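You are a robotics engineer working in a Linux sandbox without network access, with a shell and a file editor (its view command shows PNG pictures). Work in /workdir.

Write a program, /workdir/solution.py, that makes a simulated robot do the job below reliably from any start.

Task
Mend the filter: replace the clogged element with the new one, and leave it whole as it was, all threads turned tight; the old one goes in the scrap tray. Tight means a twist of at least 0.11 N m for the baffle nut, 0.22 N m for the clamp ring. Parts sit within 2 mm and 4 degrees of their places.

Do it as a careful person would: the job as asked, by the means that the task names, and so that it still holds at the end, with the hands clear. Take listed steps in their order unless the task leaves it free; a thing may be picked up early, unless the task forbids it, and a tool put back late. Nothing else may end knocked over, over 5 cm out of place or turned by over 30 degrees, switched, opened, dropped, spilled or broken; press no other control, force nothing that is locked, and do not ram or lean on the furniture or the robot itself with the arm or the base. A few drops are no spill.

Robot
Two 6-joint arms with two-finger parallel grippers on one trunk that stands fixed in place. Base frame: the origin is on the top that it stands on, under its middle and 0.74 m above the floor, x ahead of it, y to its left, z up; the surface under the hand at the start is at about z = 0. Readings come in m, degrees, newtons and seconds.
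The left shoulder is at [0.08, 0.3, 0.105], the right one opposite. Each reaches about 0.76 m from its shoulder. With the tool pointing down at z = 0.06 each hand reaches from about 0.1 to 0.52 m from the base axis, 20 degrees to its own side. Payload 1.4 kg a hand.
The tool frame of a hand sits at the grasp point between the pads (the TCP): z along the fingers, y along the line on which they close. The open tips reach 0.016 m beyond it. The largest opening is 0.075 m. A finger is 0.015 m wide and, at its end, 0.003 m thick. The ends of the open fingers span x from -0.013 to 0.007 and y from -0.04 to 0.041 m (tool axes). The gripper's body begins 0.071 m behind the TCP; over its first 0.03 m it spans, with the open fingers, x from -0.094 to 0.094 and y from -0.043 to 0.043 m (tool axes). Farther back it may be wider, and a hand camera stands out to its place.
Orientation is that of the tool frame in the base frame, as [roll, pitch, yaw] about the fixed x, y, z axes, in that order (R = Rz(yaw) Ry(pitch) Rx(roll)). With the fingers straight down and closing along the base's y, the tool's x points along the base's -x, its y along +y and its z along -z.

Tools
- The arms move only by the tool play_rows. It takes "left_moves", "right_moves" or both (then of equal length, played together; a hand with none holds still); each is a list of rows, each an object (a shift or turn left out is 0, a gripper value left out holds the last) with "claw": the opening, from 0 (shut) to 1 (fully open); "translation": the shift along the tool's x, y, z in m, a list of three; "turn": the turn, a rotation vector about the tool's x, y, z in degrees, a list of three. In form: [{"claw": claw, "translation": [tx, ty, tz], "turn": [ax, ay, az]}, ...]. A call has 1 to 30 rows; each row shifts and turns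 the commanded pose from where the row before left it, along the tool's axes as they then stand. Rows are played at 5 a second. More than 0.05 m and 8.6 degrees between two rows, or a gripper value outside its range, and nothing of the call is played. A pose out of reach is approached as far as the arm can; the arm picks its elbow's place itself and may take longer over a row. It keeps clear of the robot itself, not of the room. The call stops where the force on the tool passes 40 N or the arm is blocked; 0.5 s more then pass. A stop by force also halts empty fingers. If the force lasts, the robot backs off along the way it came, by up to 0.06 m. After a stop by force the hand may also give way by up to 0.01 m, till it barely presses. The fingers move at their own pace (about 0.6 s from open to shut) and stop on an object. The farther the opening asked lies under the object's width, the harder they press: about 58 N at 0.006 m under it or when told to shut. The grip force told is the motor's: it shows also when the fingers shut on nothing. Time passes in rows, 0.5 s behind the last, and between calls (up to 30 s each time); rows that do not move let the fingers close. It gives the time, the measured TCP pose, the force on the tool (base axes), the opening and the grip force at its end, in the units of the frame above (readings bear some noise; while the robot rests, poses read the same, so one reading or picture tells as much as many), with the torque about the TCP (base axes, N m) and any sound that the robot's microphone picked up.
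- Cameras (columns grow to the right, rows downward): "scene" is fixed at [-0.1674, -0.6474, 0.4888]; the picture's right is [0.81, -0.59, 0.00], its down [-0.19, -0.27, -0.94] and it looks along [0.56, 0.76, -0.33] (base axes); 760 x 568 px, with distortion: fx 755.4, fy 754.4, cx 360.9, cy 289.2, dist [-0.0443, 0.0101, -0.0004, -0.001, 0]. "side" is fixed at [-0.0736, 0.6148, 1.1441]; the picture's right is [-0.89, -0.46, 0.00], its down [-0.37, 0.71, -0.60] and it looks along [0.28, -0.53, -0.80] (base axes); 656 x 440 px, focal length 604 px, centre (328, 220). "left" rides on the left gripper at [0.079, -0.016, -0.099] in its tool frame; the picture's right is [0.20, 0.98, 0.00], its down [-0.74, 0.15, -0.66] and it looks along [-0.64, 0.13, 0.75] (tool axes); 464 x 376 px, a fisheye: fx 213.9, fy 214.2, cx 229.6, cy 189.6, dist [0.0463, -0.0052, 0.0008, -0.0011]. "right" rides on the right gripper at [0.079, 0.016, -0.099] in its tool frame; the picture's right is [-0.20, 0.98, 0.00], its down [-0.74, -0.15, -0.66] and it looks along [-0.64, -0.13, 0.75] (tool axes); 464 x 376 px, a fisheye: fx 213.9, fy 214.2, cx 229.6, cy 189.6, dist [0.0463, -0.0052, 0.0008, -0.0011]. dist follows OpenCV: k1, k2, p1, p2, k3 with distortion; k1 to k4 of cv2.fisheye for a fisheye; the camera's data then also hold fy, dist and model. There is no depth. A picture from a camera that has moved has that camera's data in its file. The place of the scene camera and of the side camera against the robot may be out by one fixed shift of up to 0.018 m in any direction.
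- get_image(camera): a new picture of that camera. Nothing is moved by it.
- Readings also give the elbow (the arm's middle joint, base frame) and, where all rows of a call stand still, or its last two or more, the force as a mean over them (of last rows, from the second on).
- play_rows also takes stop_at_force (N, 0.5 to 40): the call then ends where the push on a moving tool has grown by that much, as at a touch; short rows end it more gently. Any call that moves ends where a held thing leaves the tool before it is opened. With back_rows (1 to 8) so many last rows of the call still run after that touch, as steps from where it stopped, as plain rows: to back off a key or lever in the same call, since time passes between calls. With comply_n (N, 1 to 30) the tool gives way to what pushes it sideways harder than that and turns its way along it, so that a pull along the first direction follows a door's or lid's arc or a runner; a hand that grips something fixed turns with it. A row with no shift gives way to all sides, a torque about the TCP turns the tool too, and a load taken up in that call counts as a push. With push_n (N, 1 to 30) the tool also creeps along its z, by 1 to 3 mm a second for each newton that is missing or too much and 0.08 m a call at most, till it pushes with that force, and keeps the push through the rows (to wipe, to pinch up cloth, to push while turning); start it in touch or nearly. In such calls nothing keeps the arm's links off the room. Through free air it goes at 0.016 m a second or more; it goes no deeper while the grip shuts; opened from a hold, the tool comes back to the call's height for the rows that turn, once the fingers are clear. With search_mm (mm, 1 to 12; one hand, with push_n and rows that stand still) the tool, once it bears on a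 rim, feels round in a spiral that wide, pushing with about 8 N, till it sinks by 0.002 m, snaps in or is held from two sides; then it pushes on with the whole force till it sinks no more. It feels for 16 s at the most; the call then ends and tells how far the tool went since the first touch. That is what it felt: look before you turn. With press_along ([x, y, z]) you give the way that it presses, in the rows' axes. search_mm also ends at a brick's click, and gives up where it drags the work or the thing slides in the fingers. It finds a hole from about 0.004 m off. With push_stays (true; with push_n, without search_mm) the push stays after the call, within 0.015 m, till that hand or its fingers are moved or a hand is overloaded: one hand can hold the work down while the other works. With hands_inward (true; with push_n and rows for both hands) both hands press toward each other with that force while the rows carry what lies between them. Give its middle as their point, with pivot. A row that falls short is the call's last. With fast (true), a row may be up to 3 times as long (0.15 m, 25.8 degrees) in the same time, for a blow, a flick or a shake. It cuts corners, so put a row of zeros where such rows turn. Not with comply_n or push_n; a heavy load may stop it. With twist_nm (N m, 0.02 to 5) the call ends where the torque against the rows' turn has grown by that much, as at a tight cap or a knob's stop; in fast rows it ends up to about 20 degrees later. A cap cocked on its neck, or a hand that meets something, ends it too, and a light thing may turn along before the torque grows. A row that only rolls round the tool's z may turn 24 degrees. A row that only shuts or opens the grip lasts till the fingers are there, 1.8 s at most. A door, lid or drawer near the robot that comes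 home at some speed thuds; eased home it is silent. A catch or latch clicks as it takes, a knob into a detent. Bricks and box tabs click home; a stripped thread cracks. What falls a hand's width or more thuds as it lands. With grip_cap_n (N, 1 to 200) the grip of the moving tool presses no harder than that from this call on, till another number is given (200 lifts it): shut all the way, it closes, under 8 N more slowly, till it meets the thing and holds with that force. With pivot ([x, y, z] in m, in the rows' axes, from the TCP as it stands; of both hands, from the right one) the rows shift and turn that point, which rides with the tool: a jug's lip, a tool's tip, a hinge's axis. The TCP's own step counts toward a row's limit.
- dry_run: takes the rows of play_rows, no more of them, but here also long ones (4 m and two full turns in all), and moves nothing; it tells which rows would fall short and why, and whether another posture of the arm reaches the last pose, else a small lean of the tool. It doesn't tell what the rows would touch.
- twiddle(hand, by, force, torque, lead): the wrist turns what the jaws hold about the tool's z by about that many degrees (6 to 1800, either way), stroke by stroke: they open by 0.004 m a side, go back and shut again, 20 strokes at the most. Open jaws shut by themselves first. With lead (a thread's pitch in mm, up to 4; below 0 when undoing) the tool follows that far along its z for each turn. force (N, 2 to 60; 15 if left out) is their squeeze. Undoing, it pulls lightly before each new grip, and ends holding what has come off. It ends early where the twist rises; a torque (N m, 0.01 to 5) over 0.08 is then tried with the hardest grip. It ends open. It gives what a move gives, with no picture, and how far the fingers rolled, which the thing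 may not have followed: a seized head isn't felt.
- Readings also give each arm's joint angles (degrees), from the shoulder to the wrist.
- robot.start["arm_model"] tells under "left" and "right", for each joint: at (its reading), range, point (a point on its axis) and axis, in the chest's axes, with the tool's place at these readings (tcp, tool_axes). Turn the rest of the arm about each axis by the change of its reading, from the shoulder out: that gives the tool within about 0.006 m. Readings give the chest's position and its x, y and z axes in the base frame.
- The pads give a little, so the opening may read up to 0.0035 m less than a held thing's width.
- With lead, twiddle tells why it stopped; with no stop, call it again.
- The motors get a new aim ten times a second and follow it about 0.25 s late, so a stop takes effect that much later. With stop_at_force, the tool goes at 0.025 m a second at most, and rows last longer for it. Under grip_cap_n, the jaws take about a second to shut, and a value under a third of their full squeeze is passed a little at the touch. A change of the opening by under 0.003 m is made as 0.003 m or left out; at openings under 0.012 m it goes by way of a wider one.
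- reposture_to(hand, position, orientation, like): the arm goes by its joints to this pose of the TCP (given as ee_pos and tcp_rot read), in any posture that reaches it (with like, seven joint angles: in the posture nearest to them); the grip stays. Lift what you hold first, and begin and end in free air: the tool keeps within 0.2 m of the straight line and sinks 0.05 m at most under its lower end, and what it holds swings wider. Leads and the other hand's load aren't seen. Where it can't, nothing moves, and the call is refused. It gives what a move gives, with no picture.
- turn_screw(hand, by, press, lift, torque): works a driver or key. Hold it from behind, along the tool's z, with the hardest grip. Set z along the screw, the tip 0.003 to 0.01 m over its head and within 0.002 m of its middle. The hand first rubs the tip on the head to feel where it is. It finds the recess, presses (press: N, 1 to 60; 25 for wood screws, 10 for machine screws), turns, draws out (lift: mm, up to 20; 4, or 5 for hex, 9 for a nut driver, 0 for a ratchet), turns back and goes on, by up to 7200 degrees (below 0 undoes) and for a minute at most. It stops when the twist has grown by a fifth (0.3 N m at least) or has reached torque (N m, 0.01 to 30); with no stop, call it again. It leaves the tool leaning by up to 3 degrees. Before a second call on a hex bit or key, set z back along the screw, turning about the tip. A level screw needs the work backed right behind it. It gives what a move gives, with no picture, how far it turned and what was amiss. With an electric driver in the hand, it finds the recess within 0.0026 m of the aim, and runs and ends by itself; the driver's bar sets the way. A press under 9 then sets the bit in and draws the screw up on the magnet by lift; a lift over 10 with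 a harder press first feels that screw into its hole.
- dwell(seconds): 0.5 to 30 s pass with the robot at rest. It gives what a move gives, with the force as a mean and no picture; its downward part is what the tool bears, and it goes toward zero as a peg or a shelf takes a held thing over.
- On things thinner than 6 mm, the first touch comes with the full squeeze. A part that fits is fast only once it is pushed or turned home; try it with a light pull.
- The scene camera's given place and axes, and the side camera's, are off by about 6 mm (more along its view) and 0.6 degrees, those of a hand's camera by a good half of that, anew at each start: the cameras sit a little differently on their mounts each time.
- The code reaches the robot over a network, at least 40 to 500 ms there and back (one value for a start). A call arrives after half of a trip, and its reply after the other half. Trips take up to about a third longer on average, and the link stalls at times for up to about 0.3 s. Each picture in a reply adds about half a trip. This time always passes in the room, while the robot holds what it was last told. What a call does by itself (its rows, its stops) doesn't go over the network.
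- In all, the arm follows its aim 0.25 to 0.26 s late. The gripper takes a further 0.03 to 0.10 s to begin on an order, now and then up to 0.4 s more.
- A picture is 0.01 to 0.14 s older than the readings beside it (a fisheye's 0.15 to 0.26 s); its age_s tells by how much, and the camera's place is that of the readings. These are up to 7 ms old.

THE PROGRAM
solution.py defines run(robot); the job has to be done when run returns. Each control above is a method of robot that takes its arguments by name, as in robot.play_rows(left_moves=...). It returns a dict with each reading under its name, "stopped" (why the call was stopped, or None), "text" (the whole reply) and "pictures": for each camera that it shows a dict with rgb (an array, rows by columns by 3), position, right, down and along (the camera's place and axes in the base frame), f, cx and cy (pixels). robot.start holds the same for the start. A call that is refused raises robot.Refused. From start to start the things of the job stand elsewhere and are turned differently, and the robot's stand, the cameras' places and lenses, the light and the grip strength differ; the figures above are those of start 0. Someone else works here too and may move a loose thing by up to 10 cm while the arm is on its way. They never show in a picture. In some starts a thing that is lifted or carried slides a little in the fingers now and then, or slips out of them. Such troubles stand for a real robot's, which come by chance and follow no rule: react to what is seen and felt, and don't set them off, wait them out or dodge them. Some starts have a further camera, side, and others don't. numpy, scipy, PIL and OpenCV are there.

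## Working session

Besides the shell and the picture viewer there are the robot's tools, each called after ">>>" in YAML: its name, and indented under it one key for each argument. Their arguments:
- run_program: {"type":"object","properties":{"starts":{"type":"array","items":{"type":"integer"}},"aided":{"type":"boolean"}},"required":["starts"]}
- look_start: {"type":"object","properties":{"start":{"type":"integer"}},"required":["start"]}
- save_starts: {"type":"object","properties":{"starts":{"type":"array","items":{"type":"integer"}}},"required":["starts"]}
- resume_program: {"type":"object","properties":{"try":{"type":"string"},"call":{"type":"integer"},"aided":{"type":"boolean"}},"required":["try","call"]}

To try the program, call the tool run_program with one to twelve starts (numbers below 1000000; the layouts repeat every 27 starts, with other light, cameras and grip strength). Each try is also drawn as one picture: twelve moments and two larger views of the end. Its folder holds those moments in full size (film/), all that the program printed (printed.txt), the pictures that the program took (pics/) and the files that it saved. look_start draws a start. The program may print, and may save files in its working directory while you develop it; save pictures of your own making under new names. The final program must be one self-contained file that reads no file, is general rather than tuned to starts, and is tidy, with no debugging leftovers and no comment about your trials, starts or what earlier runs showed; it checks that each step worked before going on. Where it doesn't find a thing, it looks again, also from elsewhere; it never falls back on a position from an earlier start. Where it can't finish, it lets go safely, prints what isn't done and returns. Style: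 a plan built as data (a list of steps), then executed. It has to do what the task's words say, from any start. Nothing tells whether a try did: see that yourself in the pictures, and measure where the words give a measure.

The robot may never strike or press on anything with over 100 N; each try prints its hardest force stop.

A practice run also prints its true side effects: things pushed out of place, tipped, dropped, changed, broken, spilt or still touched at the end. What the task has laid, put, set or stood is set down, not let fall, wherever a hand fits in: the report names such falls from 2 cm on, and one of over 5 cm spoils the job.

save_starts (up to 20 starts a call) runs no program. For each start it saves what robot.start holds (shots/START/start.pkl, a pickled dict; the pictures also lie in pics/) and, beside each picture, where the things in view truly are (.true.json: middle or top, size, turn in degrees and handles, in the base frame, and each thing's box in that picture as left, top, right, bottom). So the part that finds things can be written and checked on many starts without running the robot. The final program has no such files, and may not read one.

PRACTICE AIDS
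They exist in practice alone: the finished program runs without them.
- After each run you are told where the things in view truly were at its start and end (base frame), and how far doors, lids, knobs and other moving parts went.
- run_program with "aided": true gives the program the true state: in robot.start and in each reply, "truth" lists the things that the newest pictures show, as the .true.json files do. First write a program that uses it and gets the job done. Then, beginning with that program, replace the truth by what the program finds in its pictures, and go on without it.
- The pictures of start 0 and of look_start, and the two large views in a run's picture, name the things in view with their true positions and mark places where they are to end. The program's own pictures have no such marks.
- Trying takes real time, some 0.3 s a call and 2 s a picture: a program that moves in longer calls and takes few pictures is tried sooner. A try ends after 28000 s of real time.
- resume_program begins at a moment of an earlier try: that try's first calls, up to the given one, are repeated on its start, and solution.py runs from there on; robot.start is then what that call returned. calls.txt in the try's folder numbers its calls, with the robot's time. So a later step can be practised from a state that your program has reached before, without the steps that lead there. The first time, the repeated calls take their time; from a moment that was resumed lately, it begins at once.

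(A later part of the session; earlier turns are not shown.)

```bash
cd /workdir && cat src/25_things.py
```

```text
def ramp(value, zero, full):
    return np.clip((value - zero) / (full - zero), 0, 1)


def blueness(rgb):
    return ramp(warmth(rgb), 0.05, -0.25)


def brassiness(rgb):
    return ramp(warmth(rgb), 0.21, 0.33) * ramp(rgb[..., 1] / (rgb[..., 0] + 1), 0.4, 0.5) * ramp(rgb[..., 0], 25, 50)


def whiteness(rgb):
    return ramp(np.abs(warmth(rgb) - 0.02), 0.13, 0.05) * ramp(rgb.min(-1), 50, 170)


def blackness(rgb):
    return ramp(rgb[..., 0], 120, 65) * ramp(np.abs(rgb[..., 0] - rgb[..., 2]), 45, 22)


def brightness(rgb):
    return rgb.mean(-1)


def haziness(rgb):
    return ramp(warmth(rgb), 0.19, 0.07)


def is_red(rgb):
    return (rgb[..., 0] > 2.1 * rgb[..., 1]) & (rgb[..., 0] > 2 * rgb[..., 2]) & (rgb[..., 0] > 45)


class Look:
    """How a convex round thing shows: its profile, its likeness to a colour, and the mix of colours that falls at its edge.

    veil is the profile of another thing that may stand before it.
    """

    def __init__(self, profile, likeness, tint=None, veil=None):
        self.points, self.likeness, self.tint = lathe(profile, 36) * MM, likeness, tint
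        self.middle = (self.points.min(0) + self.points.max(0)) / 2
        self.veils = [lathe(veil, 18) * MM] if veil else []

    def outline(self, view, frame, spacing):
        """The points and normals of its outline that are in sight, and the number that they are weighed against."""
        points, normals = view.outline(frame.place(self.points), spacing)
        bare = ~view.covered(points, view.hand + [frame.place(veil) for veil in self.veils], 0.01)
        return points[bare], normals[bare], max(bare.sum(), 0.4 * len(bare))

    def contrast(self, view, frame, shifts=np.zeros((1, 3))):
        """For each shift, how much more like its colour the picture is inside its outline than outside."""
        points, normals, count = self.outline(view, frame, 4)
        pixels, image = view.pixels(points + shifts[:, None]), view.likeness(self.likeness)
        return (view.sample(image, pixels - 2.5 * normals) - view.sample(image, pixels + 2.5 * normals)).sum(1) / count

    def seek(self, view, frame, reach):
        """Its outline's points (in its own frame), their normals and where they are found."""
        signal = view.rgb if self.tint is None else view.rgb @ np.float32(self.tint)
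        points, normals, count = self.outline(view, frame, 1.5)
        found, inner, outer, good = view.edges(signal, view.pixels(points), normals, reach)
        good &= np.linalg.norm(inner - outer, axis=1) > 14
        return frame.local(points[good]), normals[good], found[good], [count]


class Face(Look):
    """The end of a round thing that is turned to the camera. It stays clear where the side is lost in shade."""

    def __init__(self, radius, half, likeness, tint):
        super().__init__([(radius, -0.2), (radius, 0.2)], likeness, tint)
        self.half = half * MM

    def outline(self, view, frame, spacing):
        axis = frame.R[:, 2]
        return super().outline(view, frame.shifted(np.sign((view.t - frame.p) @ axis) * self.half * axis), spacing)


def contrast(views, looks, frame, shifts=np.zeros((1, 3))):
    return np.mean([look.contrast(view, frame, shifts) for view in views for look in looks], 0)


def shift_looks(views, looks, guess, reach):
    """Slide a thing level by up to so many mm to where its colours show best."""
    shifts = box(*[np.linspace(-reach, reach, 17)] * 2, [0]) * MM
    return guess.shifted(shifts[contrast(views, looks, guess, shifts).argmax()])


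def fit_looks(views, looks, guess, spread, reaches, axes=np.eye(3)):
    """Nudge a thing along and about these axes (mm, degrees) till its outlines fit: its frame and the share that fits."""
    def placed(x):
        return guess.shifted(axes @ x[:3] * MM).turned(axes @ x[3:])

    def residual(x):
        frame = placed(x)
        return np.concatenate([((view.pixels(frame.place(own)) - found) * normals).sum(1) for view, own, normals, found, _ in edges])

    x = np.zeros(6)
    for reach in reaches:
        edges = [(view, *map(np.concatenate, zip(*(look.seek(view, placed(x), reach) for look in looks)))) for view in views]
        if len(residual(x)) < 12:
            return guess, 0.0
        x, _, error = align(residual, x, np.maximum(spread, 1e-3), max(0.5, reach / 4))
    return placed(x), (np.abs(error) < 1.2).sum() / sum(counts.sum() for *_, counts in edges)


def best_fit(views, looks, guesses, spread, reaches, axes=np.eye(3)):
    """The best fit from several guesses, of which the earlier are the likelier."""
    fits = [fit_looks(views, looks, guess, spread, reaches, axes) for guess in guesses]
    return fits[np.argmax([share - 0.02 * rank for rank, (_, share) in enumerate(fits)])]


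def ring_look(middle):
    """The ring with its middle at this height, and the bowl that may stand in it."""
    return Look([(29, middle - 9.5), (29.3, middle + 7), (27.5, middle + 9.5)], blueness, [-1, 0, 1],
                [(22, middle + 8), (22, middle + 70)])


COOL = [-0.61, 0, 1]
DRAIN = Look([(5.8, 33.4), (5.8, 41.4)], brassiness, None, [(2.8, 41.5), (2.8, 47)])
GLASS = Look([(20.8, -44), (20.7, 10), (20, 20), (17.7, 27), (10, 32.7)], haziness, COOL, [(6.5, 33), (6.5, 47)])
IN_RING, IN_HANGING_RING = [DRAIN, ring_look(-37)], [DRAIN, ring_look(-41)]


class Part:
    """A round part of the filter. Lengths are given in mm, about its middle and along its axis.

    looks: how it shows on the bench, the most telling look first; near: against the filter, if that differs.
    tiers: (radius, bottom, top) of the cylinders that make it. heights, on the filter: where it is free of all else,
    each place that it has to feel its way past, and its own place. width, rise, force, leans: how it is gripped when
    it stands; spots: where along it, when it lies.
    """

    def __init__(self, name, looks, tiers, heights, width, rise, force, leans, spots=(0,), near=None):
        self.name, self.looks, self.near, self.force, self.leans = name, looks, near or looks, force, leans
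        self.clear, *self.stages, self.home = np.array(heights) * MM
        self.width, self.rise, self.spots = width * MM, rise * MM, np.array(spots) * MM
        self.shapes = [((0, 0, (bottom + top) / 2), (radius, (top - bottom) / 2)) for radius, bottom, top in tiers]
        self.points = lathe([(r, z) for r, bottom, top in tiers for z in np.linspace(bottom, top, 3)], 12) * MM
        self.half = self.points[:, 2].max()
        self.opening, self.slide = min(self.width + 20 * MM, OPEN), 0.6 * self.half

    def releases(self, now):
        """The tilts at which to let go of it, best first, when it has this tilt now. From a small one it drops upright."""
        tipping = np.degrees(np.arctan2(self.points[:, 0].max(), self.half))
        small = [tilt for tilt in (0, 10, 20, 35) if min(now - 82, 5) < tilt < 0.56 * tipping]
        return [0] if now < UPRIGHT else small + [tilt for tilt in (90, 102, 180) if tilt < now + 45]

    def rests_at(self, tilt):
        """The height of its middle when it touches the bench at this tilt."""
        return -(self.points @ turn([0, tilt, 0]).T)[:, 2].min() if tilt else self.half


def element(name, radius, likeness, tint):
    return Part(name, [Look([(radius, -17.7), (radius, 17.7)], likeness, tint)], [(14, -18, 18)],
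                (126, 113, 72, 72), 27.5, 10, 15, (15, 25, 5, 35), (0, 6, -6))


RING = Part("clamp ring", [ring_look(0)], [(29.3, -10, 10)], (162, 125, 63, 57), 58, 8, 25, (-18, -22))
BOWL = Part("bowl", [DRAIN, GLASS], [(29.3, -51, -31), (21.5, -31, 31), (6, 31, 47)],
            (166, 146, 98, 98), 43, 2, 35, (14, 20, 8, 28), (12, 20, 2, -10, -22), near=[DRAIN])
NUT_PROFILE = [(15.6, -7.2), (15.1, 6)]
NUT = Part("baffle nut", [Look(NUT_PROFILE, whiteness, COOL), Face(15.3, 6.7, whiteness, None)], [(16, -7.5, 7.5)],
           (115, 103.5, 97.5), 31, 11, 20, (4, 10), near=[Look(NUT_PROFILE, whiteness)])
OLD = element("clogged element", 13.9, blackness, [-1, 0, 0])
NEW = element("new element", 13.7, brassiness, [1, 0, -1.64])


def patches(view, look):
    """The middles of the patches of a look's colour that could be it, going by their size."""
    middles, mask = [], np.uint8(view.likeness(look.likeness) > 0.6)
    for pixels in blobs(mask, 12)[:25] + blobs(cv2.morphologyEx(mask, cv2.MORPH_OPEN, np.ones((6, 6))), 12)[:25]:
        corners = cv2.convexHull(np.float32(pixels))[:, 0]
        middle = (corners.min(0) + corners.max(0)) / 2
        point = view.on_level(middle, 0.03)
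        if norm(point) < 0.8 and not view.covered(point[None], view.hand)[0]:
            whole = cv2.contourArea(np.float32(view.pixels(view.outline(look.points - look.middle + point)[0])))
            if 0.25 < cv2.contourArea(corners) / whole < 5 and all(norm(middle - before) > 3 for before in middles):
                middles.append(middle)
    return middles


def meeting_points(views, look):
    """Points at which patches of a look's colour meet from two or more views."""
    sights = [[(view.t, view.rays(pixel)) for pixel in patches(view, look)] for view in views]
    points = []
    for first, second in combinations(sights, 2):
        for (a, u), (b, v) in product(first, second):
            s, t = np.linalg.lstsq(np.c_[u, -v], b - a, rcond=None)[0]
            point = (a + s * u + b + t * v) / 2
            if norm(a + s * u - b - t * v) < 0.012 and -0.01 < point[2] < 0.17 and all(norm(point - p) > 0.005 for p in points):
                points.append(point)
    return points


def in_sight(views, point, solids):
    """The views in which neither the hand nor one of these solids hides a point."""
    return [view for view in views if view.shows(view.pixels(point[None]))[0] and not view.covered(point[None], view.hand)[0]
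            and all(solid.distance(np.linspace(point, view.t, 60)).min() > 0 for solid in solids)]


def turns_at(tilts):
    return [about_z(yaw) @ turn([0, tilt, 0]) for tilt in tilts
            for yaw in np.linspace(0, 360, int(24 * np.sin(np.radians(tilt))) + 1, endpoint=False)]


def match(views, looks, frames, shifts, spread):
    """The best fit of a part that starts from one of these frames and shifts: its frame and its merit."""
    scores, best = np.array([contrast(views, looks, frame, shifts) for frame in frames]), (None, 0.0)
    for k in np.argsort(-scores.max(1))[:3]:
        if scores[k].max() > 0.2:
            frame, share = fit_looks(views, looks, frames[k].shifted(shifts[scores[k].argmax()]), spread, (4, 3, 2))
            contrasts = [contrast([view], looks, frame)[0] for view in views]
            if share > 0.5 and min(contrasts) > 0.15:
                best = max(best, (frame, share + np.mean(contrasts) + 0.05 * len(views)), key=lambda fit: fit[1])
    return best


def resting_fits(views, part, solids):
    """Fits of a part that stands or lies level, at each patch of its colour."""
    look, shifts = part.looks[0], box(*[np.arange(-12, 13, 3)] * 2, [0]) * MM
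    sights = [(view, pixel) for view in views for pixel in patches(view, look)]
    for tilt, bonus in ((0, 0.3), (90, 0.25)):
        points, turns, looks = [], turns_at([tilt]), IN_RING if part is BOWL and not tilt else part.looks
        for view, pixel in sights:
            point = view.on_level(pixel, part.rests_at(tilt) + (turns[0] @ look.middle)[2] + 1 * MM)
            if all(norm(point - before) > 0.008 for before in points) and (seeing := in_sight(views, point, solids)):
                points.append(point)
                frames = [Frame(point - R @ look.middle, R) for R in turns]
                frame, merit = match(seeing, looks, frames, shifts, (4, 4, 2, 0, 0, 10))
                yield frame, merit + bonus


def leaning_fits(views, part, solids):
    """Fits of a part that lies anyhow, at each point where patches of its colour meet."""
    look, shifts = part.looks[0], box(*[(-3, 0, 3)] * 3) * MM
    for point in meeting_points(views, look):
        if len(seeing := in_sight(views, point, solids)) > 1:
            frames = [Frame(point - R @ look.middle, R) for R in turns_at(range(0, 181 if part is BOWL else 91, 15))]
            yield match(seeing, part.looks, frames, shifts, (4, 4, 4, 10, 10, 10))


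def find_pose(views, part, solids):
    """The frame and the merit of the best fit of a part that lies among these solids. Resting level is preferred."""
    frame, merit = max([(None, 0.0), *resting_fits(views, part, solids), *leaning_fits(views, part, solids)], key=lambda fit: fit[1])
    return right_way_round(in_sight(views, frame.p, solids), frame) if frame and part is NUT else frame, merit


def hole_depth(view, face):
    """How much darker the middle of one of the nut's faces is than the rest of it."""
    shade = view.likeness(brightness)
    middle, rest = (view.sample(shade, view.pixels(face.place(lathe([(r, 0) for r in radii], 16) * MM)))
                    for radii in ((0, 1.5, 3, 4.5), (7, 9)))
    return 1 - middle.min() / max(np.percentile(rest, 25), 1)


def right_way_round(views, frame):
    """The nut's frame, turned so that the face with the hole is its underside."""
    votes = 0.0
    for view in views:
        facing = unit(view.t - frame.p) @ frame.R[:, 2]
        if abs(facing) > 0.35:
            depth = hole_depth(view, frame @ Frame(np.sign(facing) * NUT.half * UP))
            votes += facing * np.clip(0.09 - depth, -0.2, 0.05)
    return frame if votes >= 0 else frame @ Frame([0, 0, 0], turn([180, 0, 0]))


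def find_plate(view):
    """The filter's plate, from the blue ring that stands on it, or None."""
    for pixels in blobs(is_blue(view.rgb) & view.lit, 60)[:3]:
        near = view.on_level((pixels.min(0) + pixels.max(0)) / 2, RING.home)
        site = search_plate(view, near, range(-90, 90, 3)) if norm(near) < 0.7 else None
        if site is not None:
            return site
    return None


def find_tray(view, known=None):
    """The tray's frame, and the share of it that the picture shows."""
    red = is_red(view.rgb) & view.lit
    middles = [view.on_level(pixels.mean(0), 0.02) for pixels in blobs(red, 200)]
    middles = [middle for middle in middles if norm(middle) < 0.7]
    if not middles:
        return None, 0.0
    cell, steps = 2.5 * MM, np.arange(-64, 65)
    grid = box(steps * cell, steps * cell, [0])
    votes = []
    for z in (0.003, 0.029):
        points = grid + [middles[0][0], middles[0][1], z]
        pixels = view.pixels(points)
        shown = view.shows(pixels) & ~view.covered(points, view.hand + view.load, 0.02)
        votes.append(shown * np.sign(view.sample(red.astype(np.float32), pixels) - 0.5))
    votes = np.min(votes, 0).reshape(len(steps), -1).astype(np.float32)
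    pull = 0 if known is None else 0.3 * np.linalg.norm((points - known.p)[:, :2], axis=1).reshape(votes.shape)
    best = 0.0, None
    for yaw in range(-90, 90, 3):
        inside = (np.abs(grid @ about_z(yaw))[:, :2] < [0.065, 0.05]).all(1).reshape(votes.shape).astype(np.float32)
        score = cv2.filter2D(votes, -1, inside / inside.sum(), borderType=cv2.BORDER_CONSTANT) - pull
        if score.max() > best[0]:
            best = float(score.max()), Frame(points[score.argmax()] * [1, 1, 0], about_z(yaw))
    return best[1], best[0]
```

```bash
cd /workdir && cat src/30_arm.py src/40_bench.py
```

```text
JOINTS = [0, 1, 3, 4, 5, 6]
FRICTION = np.array([0.41, 0.93, 0.88, 0.63, 0.77, 0.86])
DROOP = np.array([0.0, -0.27, -0.21, 0.0, 0.0, 0.0])
SAG = np.array([0.0, 0.11, 0.22, 0.45, 0.0, 0.0])
BACKLASH = np.array([0.1, 0.03, 0.03, 0.05, 0.1, 0.15])
SLOP = np.array([0.07, 0.05, 0.05, 0.13, 0.13, 0.15])
# The arm's errors: joint zeros (6), sag of the three pitch joints (3), base shift (3), camera mount (6), backlash (6).
ERROR_SPREAD = np.r_[4, 1.5, 1.5, 3, 3, 3, 0.05, 0.08, 0.2, 15, 15, 1.0, 5, 5, 5, 1.5, 1.5, 1.5, [0.08] * 6]


class Trouble(Exception):
    """A step can't go on as it is."""


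class Dropped(Trouble):
    """The held part has left the fingers."""


class Chain:
    """The arm as its motors read it."""

    def __init__(self, start, side):
        model, chest = start["arm_model"][side], np.array(start["chest position"])
        self.home = np.array(model["at"])[JOINTS]
        self.range = np.array(model["range"])[JOINTS]
        self.points = np.array(model["point"])[JOINTS] + chest
        self.axes = unit(np.array(model["axis"])[JOINTS])
        self.tool = Frame(np.array(model["tcp"]) + chest, Rotation.from_matrix(np.array(model["tool_axes"]).T).as_matrix())

    def links(self, q):
        R, t, axes, points = np.eye(3), np.zeros(3), [], []
        for axis, point, angle in zip(self.axes, self.points, q - self.home):
            axes.append(R @ axis)
            points.append(R @ point + t)
            R = R @ turn(axis * angle)
            t = points[-1] - R @ point
        return Frame(t, R) @ self.tool, np.array(axes), np.array(points)

    def pose(self, q):
        return self.links(q)[0]

    def solve(self, frame, seed):
        q = np.array(seed, float)
        for _ in range(30):
            tool, axes, points = self.links(q)
            miss = np.r_[frame.p - tool.p, np.radians(turn_of(frame.R @ tool.R.T))]
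            if norm(miss) < 2e-5:
                return q
            slope = np.vstack([np.cross(axes, tool.p - points).T, axes.T])
            step = np.degrees(np.linalg.solve(slope.T @ slope + 1e-6 * np.eye(6), slope.T @ miss))
            q += step / max(1, np.abs(step).max() / 25)
        return None

    def allows(self, q, margin):
        return q is not None and bool(np.all(q > self.range[:, 0] + margin) and np.all(q < self.range[:, 1] - margin))

    def weight(self, q):
        """Gravity's rough torque on each joint."""
        tool, axes, points = self.links(q)
        masses = np.array([0, 1.2, 1.0, 0.5, 0, 0.9])
        middles = np.array([points[0], points[1:3].mean(0), points[2:4].mean(0), points[4], points[4],
                            tool.place([-0.04, 0, -0.12])])
        mass, moment = np.cumsum(masses[::-1])[::-1], np.cumsum((masses[:, None] * middles)[::-1], 0)[::-1]
        return (np.cross(moment - mass[:, None] * points, -9.8 * UP) * axes).sum(1)


class Arm:
    """One arm, calibrated by its camera. All frames that it takes and gives are true ones."""

    def __init__(self, robot, side):
        self.robot, self.side = robot, side
        self.chain = Chain(robot.start, side)
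        self.inward = -np.sign(self.chain.points[0, 1])
        self.errors, self.slop = np.zeros(len(ERROR_SPREAD)), np.zeros(6)
        self.band, self.droop = FRICTION.copy(), DROOP.copy()
        self.fixes, self.finger_fixes = [], []
        self.motors, self.flank = self.chain.home, np.zeros(6)
        self.command, self.aim_known, self.played, self.hold = None, False, 0, None
        self.read(robot.start)
        first = View(robot.start["pictures"][side])
        self.built_mount = self.chain.pose(self.motors).inverse() @ Frame(first.t, first.R)
        self.note_fingers(first)
        self.resting = self.reach(self.stance(self.around(0.2, -35, 0.19), 12))

    def read(self, reply):
        self.reply = reply
        told = Frame(reply[self.side + "_ee_pos"],
                     Rotation.from_euler("xyz", reply[self.side + "_tcp_rot"], degrees=True).as_matrix())
        angles = np.array(reply[self.side + "_joint angles"])[JOINTS]
        exact = self.chain.solve(told, angles)
        self.track(angles if exact is None else exact)
        self.opening = reply[self.side + "_opening"]
        if self.hold and ("left the tool" in (reply["stopped"] or "") or self.opening < self.hold.width - 8 * MM):
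            part, self.hold, self.aim_known = self.hold.part, None, False
            raise Dropped("the %s slipped out of the fingers" % part.name)
        return reply

    def track(self, motors):
        """Follow which flank of its gear each joint lies on (-1 to 1)."""
        self.flank = np.clip(self.flank + (motors - self.motors) / 0.15, -1, 1)
        self.motors = motors

    @property
    def shoulder(self):
        return (self.chain.points[0] + self.errors[9:12] * MM) * [1, 1, 0]

    @property
    def backlash(self):
        return BACKLASH + self.errors[18:]

    @property
    def q(self):
        return self.motors - self.backlash * self.flank

    # Calibration

    def bent(self, q, errors, weight=None):
        weight = self.chain.weight(q) if weight is None else weight
        return q + errors[:6] + (SAG + np.r_[0, errors[6:9], 0, 0]) * weight

    def skeleton(self, q):
        """The tool's true frame and the true places of the joints."""
        tool, _, points = self.chain.links(self.bent(q, self.errors) + self.slop)
        return tool.shifted(self.errors[9:12] * MM), points + self.errors[9:12] * MM

    def pose(self, q=None):
        return self.skeleton(self.q if q is None else q)[0]

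    def mount(self, errors=None):
        return nudged(self.built_mount, (self.errors if errors is None else errors)[12:18])

    def joints(self, frame, seed=None):
        """The readings at which the tool truly has this frame, or None."""
        seed = self.q if seed is None else seed
        true = self.chain.solve(frame.shifted(-self.errors[9:12] * MM), self.bent(seed, self.errors))
        if true is None:
            return None
        q = true - self.errors[:6]
        for _ in range(2):
            q = q + true - self.slop - self.bent(q, self.errors)
        return q

    def note_fingers(self, view):
        stood = Frame(view.t, view.R)
        view.stand(self.built_mount)
        fix = fit_fingers(view, self.opening)
        view.stand(stood)
        if fix:
            self.finger_fixes.append(fix)
            self.calibrate()

    def camera_slope(self, q):
        """How the camera is nudged by a degree at each joint."""
        tool, axes, points = self.chain.links(self.bent(q, self.errors))
        return np.vstack([np.cross(axes, tool.place(self.mount().p) - points).T * np.radians(1) / MM, 4 * axes.T])

    def note_fix(self, camera, information):
        """Take a measured camera frame into the arm's model; what it leaves is the gears' present slop."""
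        slope = self.camera_slope(self.q) * SLOP
        own = np.linalg.inv(4 * information + 1e-4 * np.eye(6)) + 0.15 ** 2 * np.eye(6)
        trust = np.linalg.inv(own + slope @ slope.T)
        self.fixes.append((self.motors, self.flank, self.chain.weight(self.q), camera, np.linalg.cholesky(trust).T))
        self.slop = np.zeros(6)
        self.calibrate()
        self.slop = SLOP * (slope.T @ trust @ gap(camera, self.pose() @ self.mount()))

    def calibrate(self):
        def residual(errors):
            mount = self.mount(errors)
            parts = [errors / ERROR_SPREAD]
            for camera, information in self.finger_fixes:
                parts.append(np.linalg.cholesky(information + 1e-6 * np.eye(6)).T @ gap(camera, mount))
            for motors, flank, weight, camera, root in self.fixes:
                q = motors - (BACKLASH + errors[18:]) * flank
                tool = self.chain.pose(self.bent(q, errors, weight)).shifted(errors[9:12] * MM)
                parts.append(root @ gap(camera, tool @ mount))
            return np.concatenate(parts)

        for _ in range(3 if len(self.fixes) < 6 else 1):
            error, slope = jacobian(residual, self.errors, 1e-3)
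            self.errors = self.errors - np.linalg.lstsq(slope, error, rcond=None)[0]

    def look(self):
        self.read(self.robot.dwell(seconds=0.5))
        view = View(self.robot.get_image(camera=self.side)["pictures"][self.side])
        tool = self.pose()
        view.stand(tool @ self.mount())
        view.hand = [tool.place(solid) for solid in fingers(FINGER_BULK, self.opening) + [PALM]]
        view.load = [(tool @ self.hold.frame).place(self.hold.part.points)] if self.hold else []
        return view

    # Motion

    def relax(self):
        """Aim the motors at where the arm is, so that the aim is known and nothing is strained."""
        command = self.motors + self.droop
        aim = self.chain.pose(command)
        try:
            self.read(self.robot.reposture_to(
                hand=self.side, position=aim.p.tolist(), like=np.insert(command, 2, 0).tolist(),
                orientation=Rotation.from_matrix(aim.R).as_euler("xyz", degrees=True).tolist()))
            self.command, self.aim_known, self.played = command, True, 0
        except self.robot.Refused:
            self.command = self.command if self.aim_known else command

    def rows(self, commands):
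        rows, last = [], self.command
        for command in commands:
            before, after = self.chain.pose(last), self.chain.pose(command)
            count = int(max(norm(after.p - before.p) / 0.045, norm(turn_of(after.R @ before.R.T)) / 8.3)) + 1
            for k in range(1, count + 1):
                after = self.chain.pose(last + (command - last) * k / count)
                step = before.inverse() @ after
                rows.append(({"translation": step.p.tolist(), "turn": turn_of(step.R).tolist()}, last + (command - last) * k / count))
                before = after
            last = command
        return rows

    def lead(self, path):
        """The aims that take the joints through these readings, each led by its friction.

        Also gives the way that each joint goes last, and where it turns to go that way.
        """
        if not self.aim_known:
            self.relax()
        commands, command, at, way, turned = [], self.command, self.q, np.zeros(6), self.motors
        for q in path:
            moves = np.abs(q - at) > 0.08
            turned = np.where(moves & (np.sign(q - at) == -way), at + way * self.backlash, turned)
            way = np.where(moves, np.sign(q - at), way)
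            command = np.where(moves, q + way * (self.band + self.backlash) + self.droop, command)
            command = np.clip(command, self.chain.range[:, 0] + 0.8, self.chain.range[:, 1] - 0.8)
            at = np.where(moves, q, at)
            commands.append(command)
        return commands, way, turned

    def follow(self, path, free=True):
        """Take the joints through these readings. A free move, which touches nothing, comes to rest and teaches the friction."""
        if free and self.played > 80:
            self.relax()
        commands, way, turned = self.lead(path)
        start, flank, rows = self.motors, self.flank, self.rows(commands + commands[-1:] * (3 if free else 1))
        self.played += len(rows)
        for k in range(0, len(rows), 30):
            self.command = rows[k:k + 30][-1][1]
            reply = self.read(self.robot.play_rows(**{self.side + "_moves": [row for row, _ in rows[k:k + 30]]}))
            if reply["stopped"] or "out of reach" in reply["text"]:
                self.aim_known = False
                raise Trouble("the %s arm was held up (%s)" % (self.side, reply["stopped"] or "out of reach"))
        self.flank = np.clip(np.clip(flank + (turned - start) / 0.15, -1, 1) + (self.motors - turned) / 0.15, -1, 1)
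        if free and self.aim_known:
            if np.abs(self.q - path[-1]).max() > 3:
                self.aim_known = False
                raise Trouble("the %s arm fell short of its aim" % self.side)
            surprise = np.clip(self.command - self.motors - way * self.band - self.droop, -0.8, 0.8)
            surprise *= way * (self.motors - turned) > 0.5
            self.droop += 0.2 * surprise
            self.band = np.clip(self.band + 0.12 * way * surprise, 0.6 * FRICTION, 1.8 * FRICTION)

    def may_follow(self, path):
        """Ask the robot whether it would keep clear of itself on this path."""
        commands = self.lead(path)[0]
        marks = np.unique(np.linspace(0, len(path) - 1, 28).round().astype(int))
        frames = [self.chain.pose(q) for q in [self.command] + [commands[k] for k in marks]]
        steps = [before.inverse() @ after for before, after in zip(frames, frames[1:])]
        rows = [{"translation": step.p.tolist(), "turn": turn_of(step.R).tolist()} for step in steps]
        return "every row is in reach" in self.robot.dry_run(**{self.side + "_moves": rows})["text"]

    def reach(self, frame, seed=None, margin=2.0):
        """The readings for a frame, with the elbow up and so far within the joints' ranges, or None."""
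        if seed is None:
            heading = bearing(frame.p - self.shoulder)
            roll = wrap(heading - bearing(np.cross(frame.R[:, 1], UP)))
            seed = np.array([heading * self.inward, 25, 85, 60, 90, roll * self.inward])
        q = self.joints(frame, seed)
        return q if self.chain.allows(q, margin) else None

    def reaches(self, frames):
        """The readings for each of these frames, or None if one is out of reach."""
        path = []
        for frame in frames:
            path.append(self.reach(frame))
            if path[-1] is None:
                return None
        return path

    def path_through(self, frames):
        path, q = [], self.q
        for frame in frames:
            q = self.reach(frame, q, 0.5)
            if q is None:
                raise Trouble("a pose is out of the %s arm's reach" % self.side)
            path.append(q)
        return path

    def line(self, goal, step=0.006, free=True):
        here = self.pose()
        count = int(max(norm(goal.p - here.p) / step, norm(turn_of(goal.R @ here.R.T)) / 6)) + 1
        self.follow(self.path_through([here.toward(goal, k / count) for k in range(1, count + 1)]), free)

    def settle(self, goal, within=0.7 * MM):
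        """Trim till the tool rests on the goal."""
        for _ in range(4):
            if norm(self.pose().p - goal.p) < within and norm(turn_of(self.pose().R @ goal.R.T)) < 1:
                break
            self.line(goal)

    def claw(self, opening, force=40):
        row = {"claw": float(np.clip(opening / OPEN, 0, 1))}
        self.read(self.robot.play_rows(**{self.side + "_moves": [row]}, grip_cap_n=force))

    def stance(self, point, lean=0.0, roll=0.0, offset=(0, 0, 0)):
        """The tool's frame when its own point at this offset lies on a point of the room.

        The fingers point down, lean away from the shoulder, and the whole is then rolled about the upright.
        """
        R = about_z(bearing(point - self.shoulder) + roll) @ turn([0, -lean, 0]) @ TOOL_DOWN
        return Frame(point - R @ offset, R)

    def around(self, radius, heading, z):
        """A point so far from the shoulder, at a heading counted towards the other arm."""
        return self.shoulder + about_z(heading * self.inward) @ [radius, 0, z]


def finger_balls():
    """Spheres (x, y, z, radius) that fill the finger on the +y side of a shut gripper."""
    balls = []
    for z in (14.5, 8, 1, -7, -15, -24, -34, -45, -56):
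        back, thick = np.interp(-z, [-16, 24, 62], [-5.6, -38, -84]), np.interp(-z, [-16, 24, 62], [3, 9, 22])
        balls += [[x, thick / 2, z, thick / 2] for x in np.linspace(back + thick / 3, 7 - thick / 3, int(2.5 - back / 12))]
    return np.array(balls) * MM


FINGER_BALLS = finger_balls()
HAND_BALLS = np.vstack([np.c_[box(np.linspace(-84, 2, 6), np.linspace(-55, 55, 7), [-73, -88]), [11] * 84],
                        [[-44, 0, -120, 40], [-44, 0, -155, 40], [15, 0, -122, 14], [45, 0, -115, 14]]]) * MM


class Solid:
    """A box of these half sizes, or a cylinder about z of this radius and half height."""

    def __init__(self, frame, *half):
        self.frame, self.half = frame, np.array(half, float)

    def distance(self, points):
        local = self.frame.local(points)
        if len(self.half) == 2:
            local = np.stack([np.hypot(local[..., 0], local[..., 1]), local[..., 2]], -1)
        out = np.abs(local) - self.half
        return np.linalg.norm(np.maximum(out, 0), axis=-1) + np.minimum(out.max(-1), 0)

    def corners(self):
        if len(self.half) == 2:
            return self.frame.place(lathe([(self.half[0], s * self.half[1]) for s in (-1, 1)], 16))
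        return self.frame.place(box(*[(-h, h) for h in self.half]))


def solids_on(frame, shapes):
    """Solids from (middle, half sizes) in mm, in a frame."""
    return [Solid(frame @ Frame(np.array(middle) * MM), *np.array(half) * MM) for middle, half in shapes]


def from_line(points, start, end):
    share = np.clip((points - start) @ (end - start) / norm(end - start) ** 2, 0, 1)
    return np.linalg.norm(points - start - share[..., None] * (end - start), axis=-1)


def hand_balls(arm, opening):
    """Spheres that fill the hand, in the tool's frame."""
    camera = [np.r_[arm.built_mount.p + [5 * MM, 0, -7 * MM], 22 * MM]]
    return np.vstack([(FINGER_BALLS + [0, opening / 2, 0, 0]) * [1, side, 1, 1] for side in (-1, 1)] + [HAND_BALLS, camera])


def between(start, goal):
    count = int(np.abs((goal - start) / [3.5, 3.5, 3.5, 5, 5, 6]).max()) + 1
    return [start + (goal - start) * k / count for k in range(1, count + 1)]


def ladder(arm, q, top):
    """Readings on the way straight up. The hand leans out where it can't reach otherwise."""
    tool, path = arm.pose(q), [q]
    across = np.cross(unit((tool.p - arm.shoulder) * [1, 1, 0]), UP)
    while tool.p[2] < top:
        for tilt in range(0, 13, 3):
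            above = tool.shifted(0.012 * UP).turned(tilt * across)
            q = arm.reach(above, path[-1])
            if q is not None:
                break
        else:
            break
        tool = above
        path.append(q)
    return path


class Hold:
    """A part in the fingers: its middle in the tool's frame, and the tool's lean at which it has the tilt wanted.

    A part that is held by its ends lies along the line on which the fingers close.
    """

    def __init__(self, part, middle, lean, tilt=0.0, by_ends=False):
        self.part, self.middle, self.lean, self.tilt = part, middle, lean, tilt
        self.width = 2 * part.half if by_ends else part.width
        self.opening = min(self.width + 20 * MM, OPEN)
        self.frame = Frame(middle, turn([90, 0, 0]) if by_ends else (turn([0, -lean - tilt, 0]) @ TOOL_DOWN).T)

    def stance(self, arm, point, roll):
        return arm.stance(point, self.lean, roll, self.middle)


def hold_of(part, tool, frame, tilt=0.0):
    axis, middle = frame.R[:, 2] @ tool.R, tool.local(frame.p) * [1, 0, 1]
    if abs(axis[1]) > 0.7:
        return Hold(part, middle, 15, 90, by_ends=True)
    angle = float(np.degrees(np.arctan2(-axis[0], -axis[2])))
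    holds = [Hold(part, middle, wrap(angle + end - way * tilt), way * tilt)
             for way in (1, -1) for end in ((0, 180) if part in (OLD, NEW) else (0,))]
    return min(holds, key=lambda hold: abs(hold.lean))


HEAD = [((0, 0, 24), (33, 31, 21)), ((0, 0, 23), (11, 64, 11)), ((0, 0, 51), (25, 6)), ((0, 0, 79), (4, 22))]
WHOLE_FILTER = [((0, 0, 95), (30, 52))]
LEAFLET_STAND = [((335, 0, 51), (120, 232, 51))]
TRAY_WALLS = [((s * 64, 0, 15), (2, 50, 15)) for s in (-1, 1)] + [((0, s * 49, 15), (65, 2, 15)) for s in (-1, 1)]
TRUNK_FOOT = [((-90, 0, 22), (56, 22)), ((-90, 0, 65), (46, 22))]
MARGIN = 12 * MM


class Bench:
    """What is known of the bench: the filter's site, the tray, and the frame of each part that isn't held."""

    def __init__(self, arms):
        self.arms, self.site, self.tray, self.places = arms, None, None, {}

    def axis(self, z):
        return self.site.p + z * UP

    def between_shoulders(self):
        return np.mean([arm.shoulder for arm in self.arms], 0)

    def is_lost(self, part):
        return part not in self.places and not any(arm.hold and arm.hold.part is part for arm in self.arms)

    def floors(self):
        plate = solids_on(self.site, [((0, 0, 1.5), (50, 75, 1.5))]) if self.site else []
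        return plate + (solids_on(self.tray, [((0, 0, 2), (65, 50, 2))]) if self.tray else [])

    def things(self, skip=()):
        """The solids that are known to stand on the bench."""
        solids = solids_on(Frame(self.between_shoulders()), TRUNK_FOOT)
        solids += [Solid(Frame(arm.shoulder + 0.06 * UP), 0.045, 0.06) for arm in self.arms]
        if self.site:
            solids += solids_on(self.site, HEAD + LEAFLET_STAND)
            solids.append(Solid(self.site @ Frame([0.326, 0, 0.234], turn([0, 36, 0])), 0.012, 0.215, 0.17))
        if self.tray:
            solids += solids_on(self.tray, TRAY_WALLS)
        return solids + [solid for part, frame in self.places.items() if part not in skip for solid in solids_on(frame, part.shapes)]

    def solids(self, skip=()):
        """The solids to keep clear of: a part that is lost may be on the filter."""
        unsure = self.site and any(self.is_lost(part) for part in (BOWL, NUT, OLD, NEW))
        return self.things(skip) + (solids_on(self.site, WHOLE_FILTER) if unsure else [])

    def gaps(self, arm, path, opening, hold=None, skip=(), slide=0.0):
        """At each reading of a path, the arm's least gap to the things about it, and to what they stand on.

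        The other arm is taken to be at rest, and the held part may have slid so far down in the fingers.
        """
        own = hand_balls(arm, opening)
        if hold:
            load, down = hold.frame.place(hold.part.points), -UP @ arm.pose(path[0]).R
            own = np.vstack([own, np.c_[np.vstack([load, load + slide * down]), np.zeros(2 * len(load))]])
        trunk = self.between_shoulders() + [[-0.09, 0, 0], [-0.16, 0, 0.4]]
        other = self.arms[arm is self.arms[0]]
        far_tool, far = other.skeleton(other.resting)
        bars = [(*trunk, 0.048), (far[1], far[2], 0.05), (far[2], far[3], 0.05), (far[3], far_tool.place([-0.02, 0, -0.05]), 0.11)]
        balls, selves = [], []
        for q in path:
            tool, joints = arm.skeleton(q)
            hand = tool.place(own[:, :3])
            selves.append(min((from_line(hand, *ends) - own[:, 3]).min() for ends in ((arm.shoulder, joints[1]), joints[1:3])))
            balls.append(np.vstack([hand, np.linspace(joints[2], joints[3], 6), joints[4]]))
        balls, radii = np.array(balls), np.r_[own[:, 3], [0.04] * 7]
        things = [solid.distance(balls) for solid in self.solids(skip)] + [from_line(balls, a, b) - r for a, b, r in bars]
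        floors = [solid.distance(balls) for solid in self.floors()] + [balls[..., 2]]
        return (np.minimum((np.min(things, 0) - radii).min(1), np.array(selves) - 0.048),
                (np.min(floors, 0) - radii - 7 * MM * (radii > 6 * MM)).min(1))

    def way_up(self, arm, q, opening, top=0.25):
        """Readings on the way straight up, as far as it is clear."""
        rungs = ladder(arm, q, top)
        things = self.gaps(arm, rungs, opening, arm.hold)[0]
        blocked = np.flatnonzero(things < min(things[0], 4 * MM) - 2 * MM)
        return rungs[:blocked[0]] if len(blocked) else rungs

    def route(self, arm, goal, opening):
        """The lowest clear path to these readings: up, across and down. None if there is none."""
        def is_clear(path, slide, cramped):
            """A path may begin and end in a cramped place, if it leads straight out of it."""
            gaps = np.min(self.gaps(arm, path, opening, arm.hold, slide=slide), 0)
            rise = 2 * MM * np.arange(-1, len(path) - 1) if cramped else np.full(len(path), np.inf)
            return np.all(gaps > np.minimum(MARGIN, np.minimum(gaps[0] + rise, gaps[-1] + rise[::-1])))

        up, down = (self.way_up(arm, q, opening) for q in (arm.q, goal))
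        heights = [[arm.pose(q).p[2] for q in rungs] for rungs in (up, down)]
        levels = np.arange(min(heights[0][0], heights[1][0]), 0.26, 0.012)
        rungs = sorted({tuple(min(np.searchsorted(h, z), len(h) - 1) for h in heights) for z in levels} or {(0, 0)})
        tucked = [arm.reach(arm.stance(arm.around(0.22, heading, 0.22), 20)) for heading in np.linspace(arm.q[0], goal[0], 3)]
        for slide, cramped in ([(arm.hold.part.slide, False)] if arm.hold else []) + [(0, False), (0, True)]:
            for vias, (i, j) in product(([], tucked[1:2], tucked[::2]), rungs):
                marks = [q for q in [up[i], *vias, down[j]] if q is not None]
                across = [up[i]] + [q for a, b in zip(marks, marks[1:]) for q in between(a, b)]
                if is_clear(across, slide, cramped):
                    return up[1:i + 1] + across + down[j::-1]
        return None
```

```bash
cd /workdir && sed -n 1,360p src/50_job.py
```

```text
class Thread:
    """A threaded part and how the hand turns it: in strokes between two rolls, going round the filter's axis.

    rolls: the strokes' ends and, between them, the roll at which the hand comes in. They count towards the other arm.
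    step, twist: the last turning is done in steps of so many degrees, till the twist has grown by so many N m.
    """

    def __init__(self, part, pitch, turns, lean, rolls, offset, step, twist):
        self.part, self.pitch, self.turns, self.rolls, self.step, self.twist = part, pitch * MM, turns, rolls, step, twist
        self.hold = Hold(part, np.array(offset) * MM, lean)
        self.loose = part.home + self.pitch * turns


RING_THREAD = Thread(RING, 2, 3, -18, (-130, -90, -45), (-1, 0, 11), 6, 0.55)
NUT_THREAD = Thread(NUT, 1, 6, 4, (-100, 90, 100), (0, 0, 10), 8, 0.3)


class Goal:
    """Where a part's middle is to go, at what tilt, from how far above, and the arms and rolls that may bring it there."""

    def __init__(self, point, over, arms, tilt=0, rolls=(0, 30, -30, 60, -60, 90, -90, 120, -120, 150, -150, 180)):
        self.point, self.over, self.arms, self.tilt, self.rolls = point, over, arms, tilt, rolls


PULL = 14 * MM
# The merits of a fit that is worth a closer look, and of one that is believed.
LIKELY, SURE = 1.2, 1.5
# Where a hand looks round from: radius, heading, height, lean.
LOOKOUTS = [(0.22, heading, 0.2, 14) for heading in (75, 40, 5)]
FURTHER_LOOKOUTS = [(radius, heading, 0.19, 14) for radius in (0.3, 0.18) for heading in (-30, 0, 25, 50, 75, 95)]


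def companions(part):
    return [BOWL, RING] if part in (BOWL, RING) else [part]


class Job:
    def __init__(self, robot):
        self.robot, self.arms = robot, [Arm(robot, side) for side in ("right", "left")]
        self.bench = Bench(self.arms)
        self.main = self.active = self.arms[0]
        self.last_taken = np.zeros(3)

    # Moving and looking

    def lookout(self, arm, radius, heading, z, lean, roll=0):
        return arm.stance(arm.around(radius, heading, z), lean, roll * arm.inward)

    def go(self, arm, goal, opening):
        path = None if goal is None else self.bench.route(arm, goal, opening)
        if path is None or not arm.may_follow(path):
            return False
        arm.follow(path)
        return True

    def rest(self, arm):
        if np.abs(arm.q - arm.resting).max() > 5 and not self.go(arm, arm.resting, arm.opening):
            raise Trouble("the %s arm finds no clear way back" % arm.side)

    def try_travel(self, arm, frame, opening=None):
        """Put the other arm at rest and go there by a clear path, if there is one."""
        self.rest(self.arms[arm is self.arms[0]])
        self.active = arm
        if opening and arm.opening < opening - 3 * MM:
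            arm.claw(opening)
        if not self.go(arm, arm.reach(frame), arm.opening):
            return False
        if opening and arm.opening > opening + 3 * MM:
            arm.claw(opening)
        return True

    def travel(self, arm, frame, opening=None):
        if not self.try_travel(arm, frame, opening):
            raise Trouble("the %s arm finds no clear way" % arm.side)

    def look(self, arm):
        """A picture from the hand. Where it shows the filter's plate, that trues the arm up."""
        view = arm.look()
        if len(arm.fixes) < 2:
            seen = find_plate(view)
            if seen is None:
                return view
            self.bench.site = self.bench.site or seen
            view.stand(self.bench.site @ seen.inverse() @ Frame(view.t, view.R))
        fix = fit_plate(view, self.bench.site, (9, 5, 2.5, 2) if len(arm.fixes) < 4 else (4, 2.5, 2))
        if fix:
            arm.note_fix(*fix)
        view.stand(arm.pose() @ arm.mount())
        return view

    def rides(self, part, frame):
        """Whether this is the upright bowl with the ring round its foot."""
        return part is BOWL and RING not in self.bench.places and tilt_of(frame) < UPRIGHT

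    def trace(self, view, part, guess, least=0.2):
        """A part that rests on the bench near a guess, or None."""
        looks = IN_RING if self.rides(part, guess) else part.looks
        frame, share = best_fit([view], looks, (guess, shift_looks([view], looks, guess, 14)), (4, 4, 0.5, 0, 0, 4), (5, 3, 2))
        return frame if share > 0.5 and contrast([view], looks, frame)[0] > least else None

    def hints(self, view, part, z):
        """Points at this height where a view shows the part's colour and nothing else is known to be."""
        others = [solid.corners() for solid in self.bench.solids(companions(part))]
        points = [view.on_level(pixel, z) for pixel in patches(view, part.looks[0])]
        return [point for point in points if self.in_reach(point) and not view.covered(point[None], others, 0.01)[0]]

    def in_reach(self, point):
        return point[0] > -0.05 and min(norm(point - arm.shoulder) for arm in self.arms) < 0.47

    def spot(self, view, part):
        """A part that stands upright anywhere on the bench, or None."""
        middle = part.looks[0].middle
        seen = (self.trace(view, part, Frame(point - middle), 0.4) for point in self.hints(view, part, part.half + middle[2]))
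        return next(filter(None, seen), None)

    def look_round(self, near):
        """Pictures of the bench round a point from several sides."""
        views = []
        for arm in sorted(self.arms, key=lambda arm: norm(near - arm.shoulder)):
            away = (near - arm.shoulder)[:2]
            place = np.clip(norm(away), 0.2, 0.36), bearing(away) * arm.inward
            for roll in (0, 70, -70) if len(views) < 2 else ():
                if any(self.try_travel(arm, self.lookout(arm, *place, z, 12, roll), OPEN) for z in (0.13, 0.16, 0.19)):
                    views.append(self.look(arm))
        return views

    def examine(self, part, near):
        """Seek a part round a point, and once more from right over it if it shows farther off. Notes its frame."""
        for last in (False, True):
            views = self.look_round(near)
            frame, merit = self.on_axis(views, part), SURE
            if frame is None:
                frame, merit = find_pose(views, part, self.bench.things(companions(part)))
            if merit < LIKELY or not self.in_reach(frame.p):
                return False
            if last or norm((frame.p - near)[:2]) < 0.04:
                break
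            near = frame.p
        if merit >= SURE:
            self.bench.places[part] = frame
        return merit >= SURE

    def on_axis(self, views, part):
        """The frame of a part that two or more views show sitting on the filter, or None."""
        heights = [self.sight(view, part, part.stages[-1]) for view in views]
        heights = [z for z in heights if z is not None and z > part.home - 2.5 * MM]
        return Frame(self.bench.axis(np.mean(heights))) if len(heights) > 1 and np.ptp(heights) < 4 * MM else None

    def note_tray(self, view, least):
        tray, share = find_tray(view, self.bench.tray)
        if share > least:
            self.bench.tray = tray
        return share

    def search(self, found):
        """Look round with either hand till found(view) is true."""
        for lookouts in (LOOKOUTS, FURTHER_LOOKOUTS):
            for arm in sorted(self.arms, key=lambda arm: arm is not self.main):
                for lookout in lookouts:
                    if self.try_travel(arm, self.lookout(arm, *lookout)) and found(self.look(arm)):
                        return True
        return False

    def seek(self, part, near):
        """Seek a part near a point first, then wherever it shows, and at last wherever its colour does."""
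        tried, hints = [], []

        def found_at(point):
            if len(tried) > 11 or any(norm((point - before)[:2]) < 0.05 for before in tried):
                return False
            tried.append(point)
            return self.examine(part, point)

        def found_in(view):
            hints.extend(self.hints(view, part, 0.02))
            frame, merit = find_pose([view], part, self.bench.things(companions(part)))
            return merit > LIKELY and self.in_reach(frame.p) and found_at(frame.p)

        if not (found_at(near) or self.search(found_in) or any(map(found_at, sorted(hints, key=lambda hint: norm(hint - near))))):
            raise Trouble("the %s is nowhere to be seen" % part.name)

    def locate(self, part):
        """A part's frame. One that is lost is sought, beginning under the hand, or, for the bowl, at its ring."""
        places = self.bench.places
        if part not in places:
            self.seek(part, self.locate(RING).p if part is BOWL else self.active.pose().p)
            if part is BOWL and tilt_of(places[BOWL]) < UPRIGHT and self.ring_is_round(places[BOWL]):
                del places[RING]
        return places[part]

    def ring_is_round(self, bowl):
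        ring = self.bench.places.get(RING)
        return ring is not None and from_line(ring.p, *bowl.place([-0.05 * UP, 0.05 * UP])) < 0.012

    def find_tray(self):
        if not self.search(lambda view: self.note_tray(view, 0.3) > 0.3):
            raise Trouble("the scrap tray is nowhere to be seen")

    # Getting to know the bench

    def draw_back(self):
        for arm in self.arms:
            arm.follow(between(arm.q, arm.resting))

    def calibrate(self, arm):
        """Find the filter with this hand and look at its plate from several sides."""
        for heading in (45, 70, 20, 95):
            if not arm.fixes:
                arm.follow(between(arm.q, arm.reach(self.lookout(arm, 0.22, heading, 0.2, 14))))
                view = self.look(arm)
        if not arm.fixes:
            raise Trouble("the %s hand doesn't find the filter" % arm.side)
        for part in (RING, BOWL, NUT, OLD):
            self.bench.places[part] = Frame(self.bench.axis(part.home))
        for most, aside, z, lean, roll in ((0.26, 0, 0.2, 14, 0), (0.29, -18, 0.19, 12, 25), (0.36, 0, 0.19, 16, 70),
                                           (0.36, 0, 0.18, 16, 0), (0.36, 0, 0.19, 16, -70)):
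            away = self.bench.site.p - arm.shoulder
            if self.try_travel(arm, self.lookout(arm, min(most, norm(away)), bearing(away) * arm.inward + aside, z, lean, roll)):
                view = self.look(arm)
                if len(arm.finger_fixes) < 3:
                    arm.note_fingers(view)
        if len(arm.fixes) < 4:
            raise Trouble("the %s hand sees too little of the filter" % arm.side)

    def survey(self):
        tray_share = 0.3
        for arm in self.arms:
            self.rest(self.arms[arm is self.arms[0]])
            self.calibrate(arm)
            for lookout in LOOKOUTS:
                if self.try_travel(arm, self.lookout(arm, *lookout)):
                    view = self.look(arm)
                    tray_share = max(tray_share, self.note_tray(view, tray_share))
                    frame, known = self.spot(view, NEW), self.bench.places.get(NEW)
                    if frame is not None and (known is None or norm(frame.p - view.t) < 0.35):
                        self.bench.places[NEW] = frame
        self.main = min(self.arms, key=lambda arm: norm(self.bench.site.p - arm.shoulder) - 0.02 * arm.inward)
        self.locate(NEW)
        if self.bench.tray is None:
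            self.find_tray()

    # Taking and setting down

    def on_filter(self, point):
        return norm((point - self.bench.site.p)[:2]) < 0.015

    def landing(self, arm, hold, goal):
        """The roll at which the arm can best set a held part on its goal, or None."""
        best, balls = (3 * MM, None), hand_balls(arm, hold.opening)
        lowest = (hold.stance(arm, goal.point, 0).place(balls[:, :3])[:, 2] - balls[:, 3]).min()
        for roll in goal.rolls if lowest > -3 * MM and norm((goal.point - arm.shoulder)[:2]) < 0.5 else ():
            path = arm.reaches(hold.stance(arm, goal.point + rise * UP, roll) for rise in (0, goal.over))
            if path:
                things, floors = self.bench.gaps(arm, path, hold.opening, skip=[hold.part] + [RING] * (hold.part is BOWL))
                if things.min() > best[0] and floors.min() > -5 * MM:
                    best = things.min(), roll
            if best[0] > 8 * MM:
                break
        return best[1]

    def closings(self, arm, part, frame, goal):
        """The tool's frames at which the fingers close on a part, each with a cost."""
        if tilt_of(frame) < UPRIGHT:
            leans = part.leans + (() if self.on_filter(goal.point) else (20, 30, 40, -10))
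            return [(2 * rank + 0.03 * abs(roll), arm.stance(frame.p + part.rise * UP, lean, roll))
                    for rank, lean in enumerate(leans) for roll in range(-120, 121, 10)]
        axis = frame.R[:, 2]
        flat = tilt_of(frame) > 180 - UPRIGHT
        headings = range(0, 360, 20) if flat else (bearing(axis), bearing(axis) + 180)
        ways = [(2 * rank, heading, spot) for heading in headings for rank, spot in enumerate(part.spots)]
        if goal.tilt == 90 and abs(tilt_of(frame) - 90) < 20 and part is not BOWL:
            ways += [(6, bearing(axis) + side, 0) for side in (-90, 90)]
        return [(cost + 0.3 * back + 0.003 * lean ** 2, Frame(frame.p + spot * axis, about_z(heading) @ turn([0, -lean, 0]) @ TOOL_DOWN)
                 @ Frame(-back * MM * UP)) for (cost, heading, spot), lean, back in product(ways, range(-50, 56, 5), (0, 5, 10))]

    def grasps(self, part, frame, goals):
        """Ways to take a part from which it can be brought to one of these goals, best first: the arm, the tool's frame, the hold."""
        ways, landings = [], {}
        ground = min(0, frame.p[2] - part.rests_at(tilt_of(frame)) - 1 * MM)
        skip = [part, RING] if part is BOWL and tilt_of(frame) < UPRIGHT else [part]
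        for arm in goals[0].arms:
            stretch = max(0.3, *(norm((point - arm.shoulder)[:2]) for point in (frame.p, goals[0].point)))
            for cost, tool in self.closings(arm, part, frame, goals[0]) if norm((frame.p - arm.shoulder)[:2]) < 0.52 else ():
                hold = hold_of(part, tool, frame, goals[0].tilt)
                path = abs(hold.lean) < 62 and arm.reaches([tool, self.hover(part, frame, tool)])
                if path:
                    things, floors = self.bench.gaps(arm, path, hold.opening, skip=skip)
                    if things.min() > 2 * MM and floors.min() > ground:
                        ways.append((cost + 0.003 * hold.lean ** 2 + 60 * stretch - min(things.min() / MM, 25), arm, tool, hold))
        for _, arm, tool, hold in sorted(ways, key=lambda way: way[0]):
            alike = arm, hold.width, round(hold.lean), *np.round(hold.middle / (2 * MM))
            if alike not in landings:
                landings[alike] = any(self.landing(arm, hold, goal) is not None for goal in goals)
            if landings[alike]:
                yield arm, tool, hold

    def hover(self, part, frame, tool):
        return tool.shifted((frame.place(part.points)[:, 2].max() + 0.03 - tool.p[2]) * UP)

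    def approach(self, part, frame, goals):
        """Bring an open hand over a part, for the best grasp to which there is a clear way. Returns that grasp, or None."""
        for arm, tool, hold in islice(self.grasps(part, frame, goals), 30):
            if self.try_travel(arm, self.hover(part, frame, tool), hold.opening) and arm.may_follow(arm.path_through([tool])):
                return arm, tool, hold
        return None

    def confirm(self, arm, part):
        """Look for a part where it is thought to be, and note where it is. False if it isn't about there."""
        view, known = self.look(arm), self.bench.places[part]
        if self.on_filter(known.p):
            return True
        del self.bench.places[part]
        seen = self.trace(view, part, known) or tilt_of(known) < UPRIGHT and self.spot(view, part)
        if seen:
            self.bench.places[part] = seen
        elif part is BOWL:
            self.bench.places.pop(RING, None)
        return bool(seen) and norm(seen.p - known.p) < 0.01

    def grip(self, arm, hold, force):
        arm.claw(0, force)
        if abs(arm.opening - hold.width) > 4 * MM:
            arm.claw(hold.opening)
            raise Trouble("the fingers missed the %s" % hold.part.name)

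    def holder(self, part):
        return next((arm for arm in self.arms if arm.hold and arm.hold.part is part), None)

    def pick(self, part, goals):
        """Pick a part up for one of these goals, unless it turns out to be elsewhere. False if no hand can."""
        planned = self.bench.places[part]
        grasp = goals and self.approach(part, planned, goals)
        if not grasp:
            return False
        arm, tool, hold = grasp

        def aim(frame):
            return frame @ planned.inverse() @ tool if abs(tilt_of(planned) - 90) < 90 - UPRIGHT else tool.shifted(frame.p - planned.p)

        if self.confirm(arm, part):
            frame = self.bench.places[part]
            arm.line(aim(frame))
            view = self.look(arm)
            if not self.on_filter(frame.p):
                frame = self.trace(view, part, frame) or frame
            arm.settle(aim(frame), 1.2 * MM)
            del self.bench.places[part]
            self.grip(arm, hold, part.force)
            self.lift(arm, part, frame, goals[0].tilt)
        return True

    def lift(self, arm, part, frame, tilt=0):
        """Take the gripped part over and draw it straight up."""
        arm.hold, self.last_taken = hold_of(part, arm.pose(), frame, tilt), frame.p
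        if part is BOWL and self.ring_is_round(frame):
            del self.bench.places[RING]
        rise = max(part.clear - frame.p[2], 0.005) if self.on_filter(frame.p) else 0.015
        arm.line(arm.pose().shifted(rise * UP))

    def take(self, part, goal, lying_goal=None):
```

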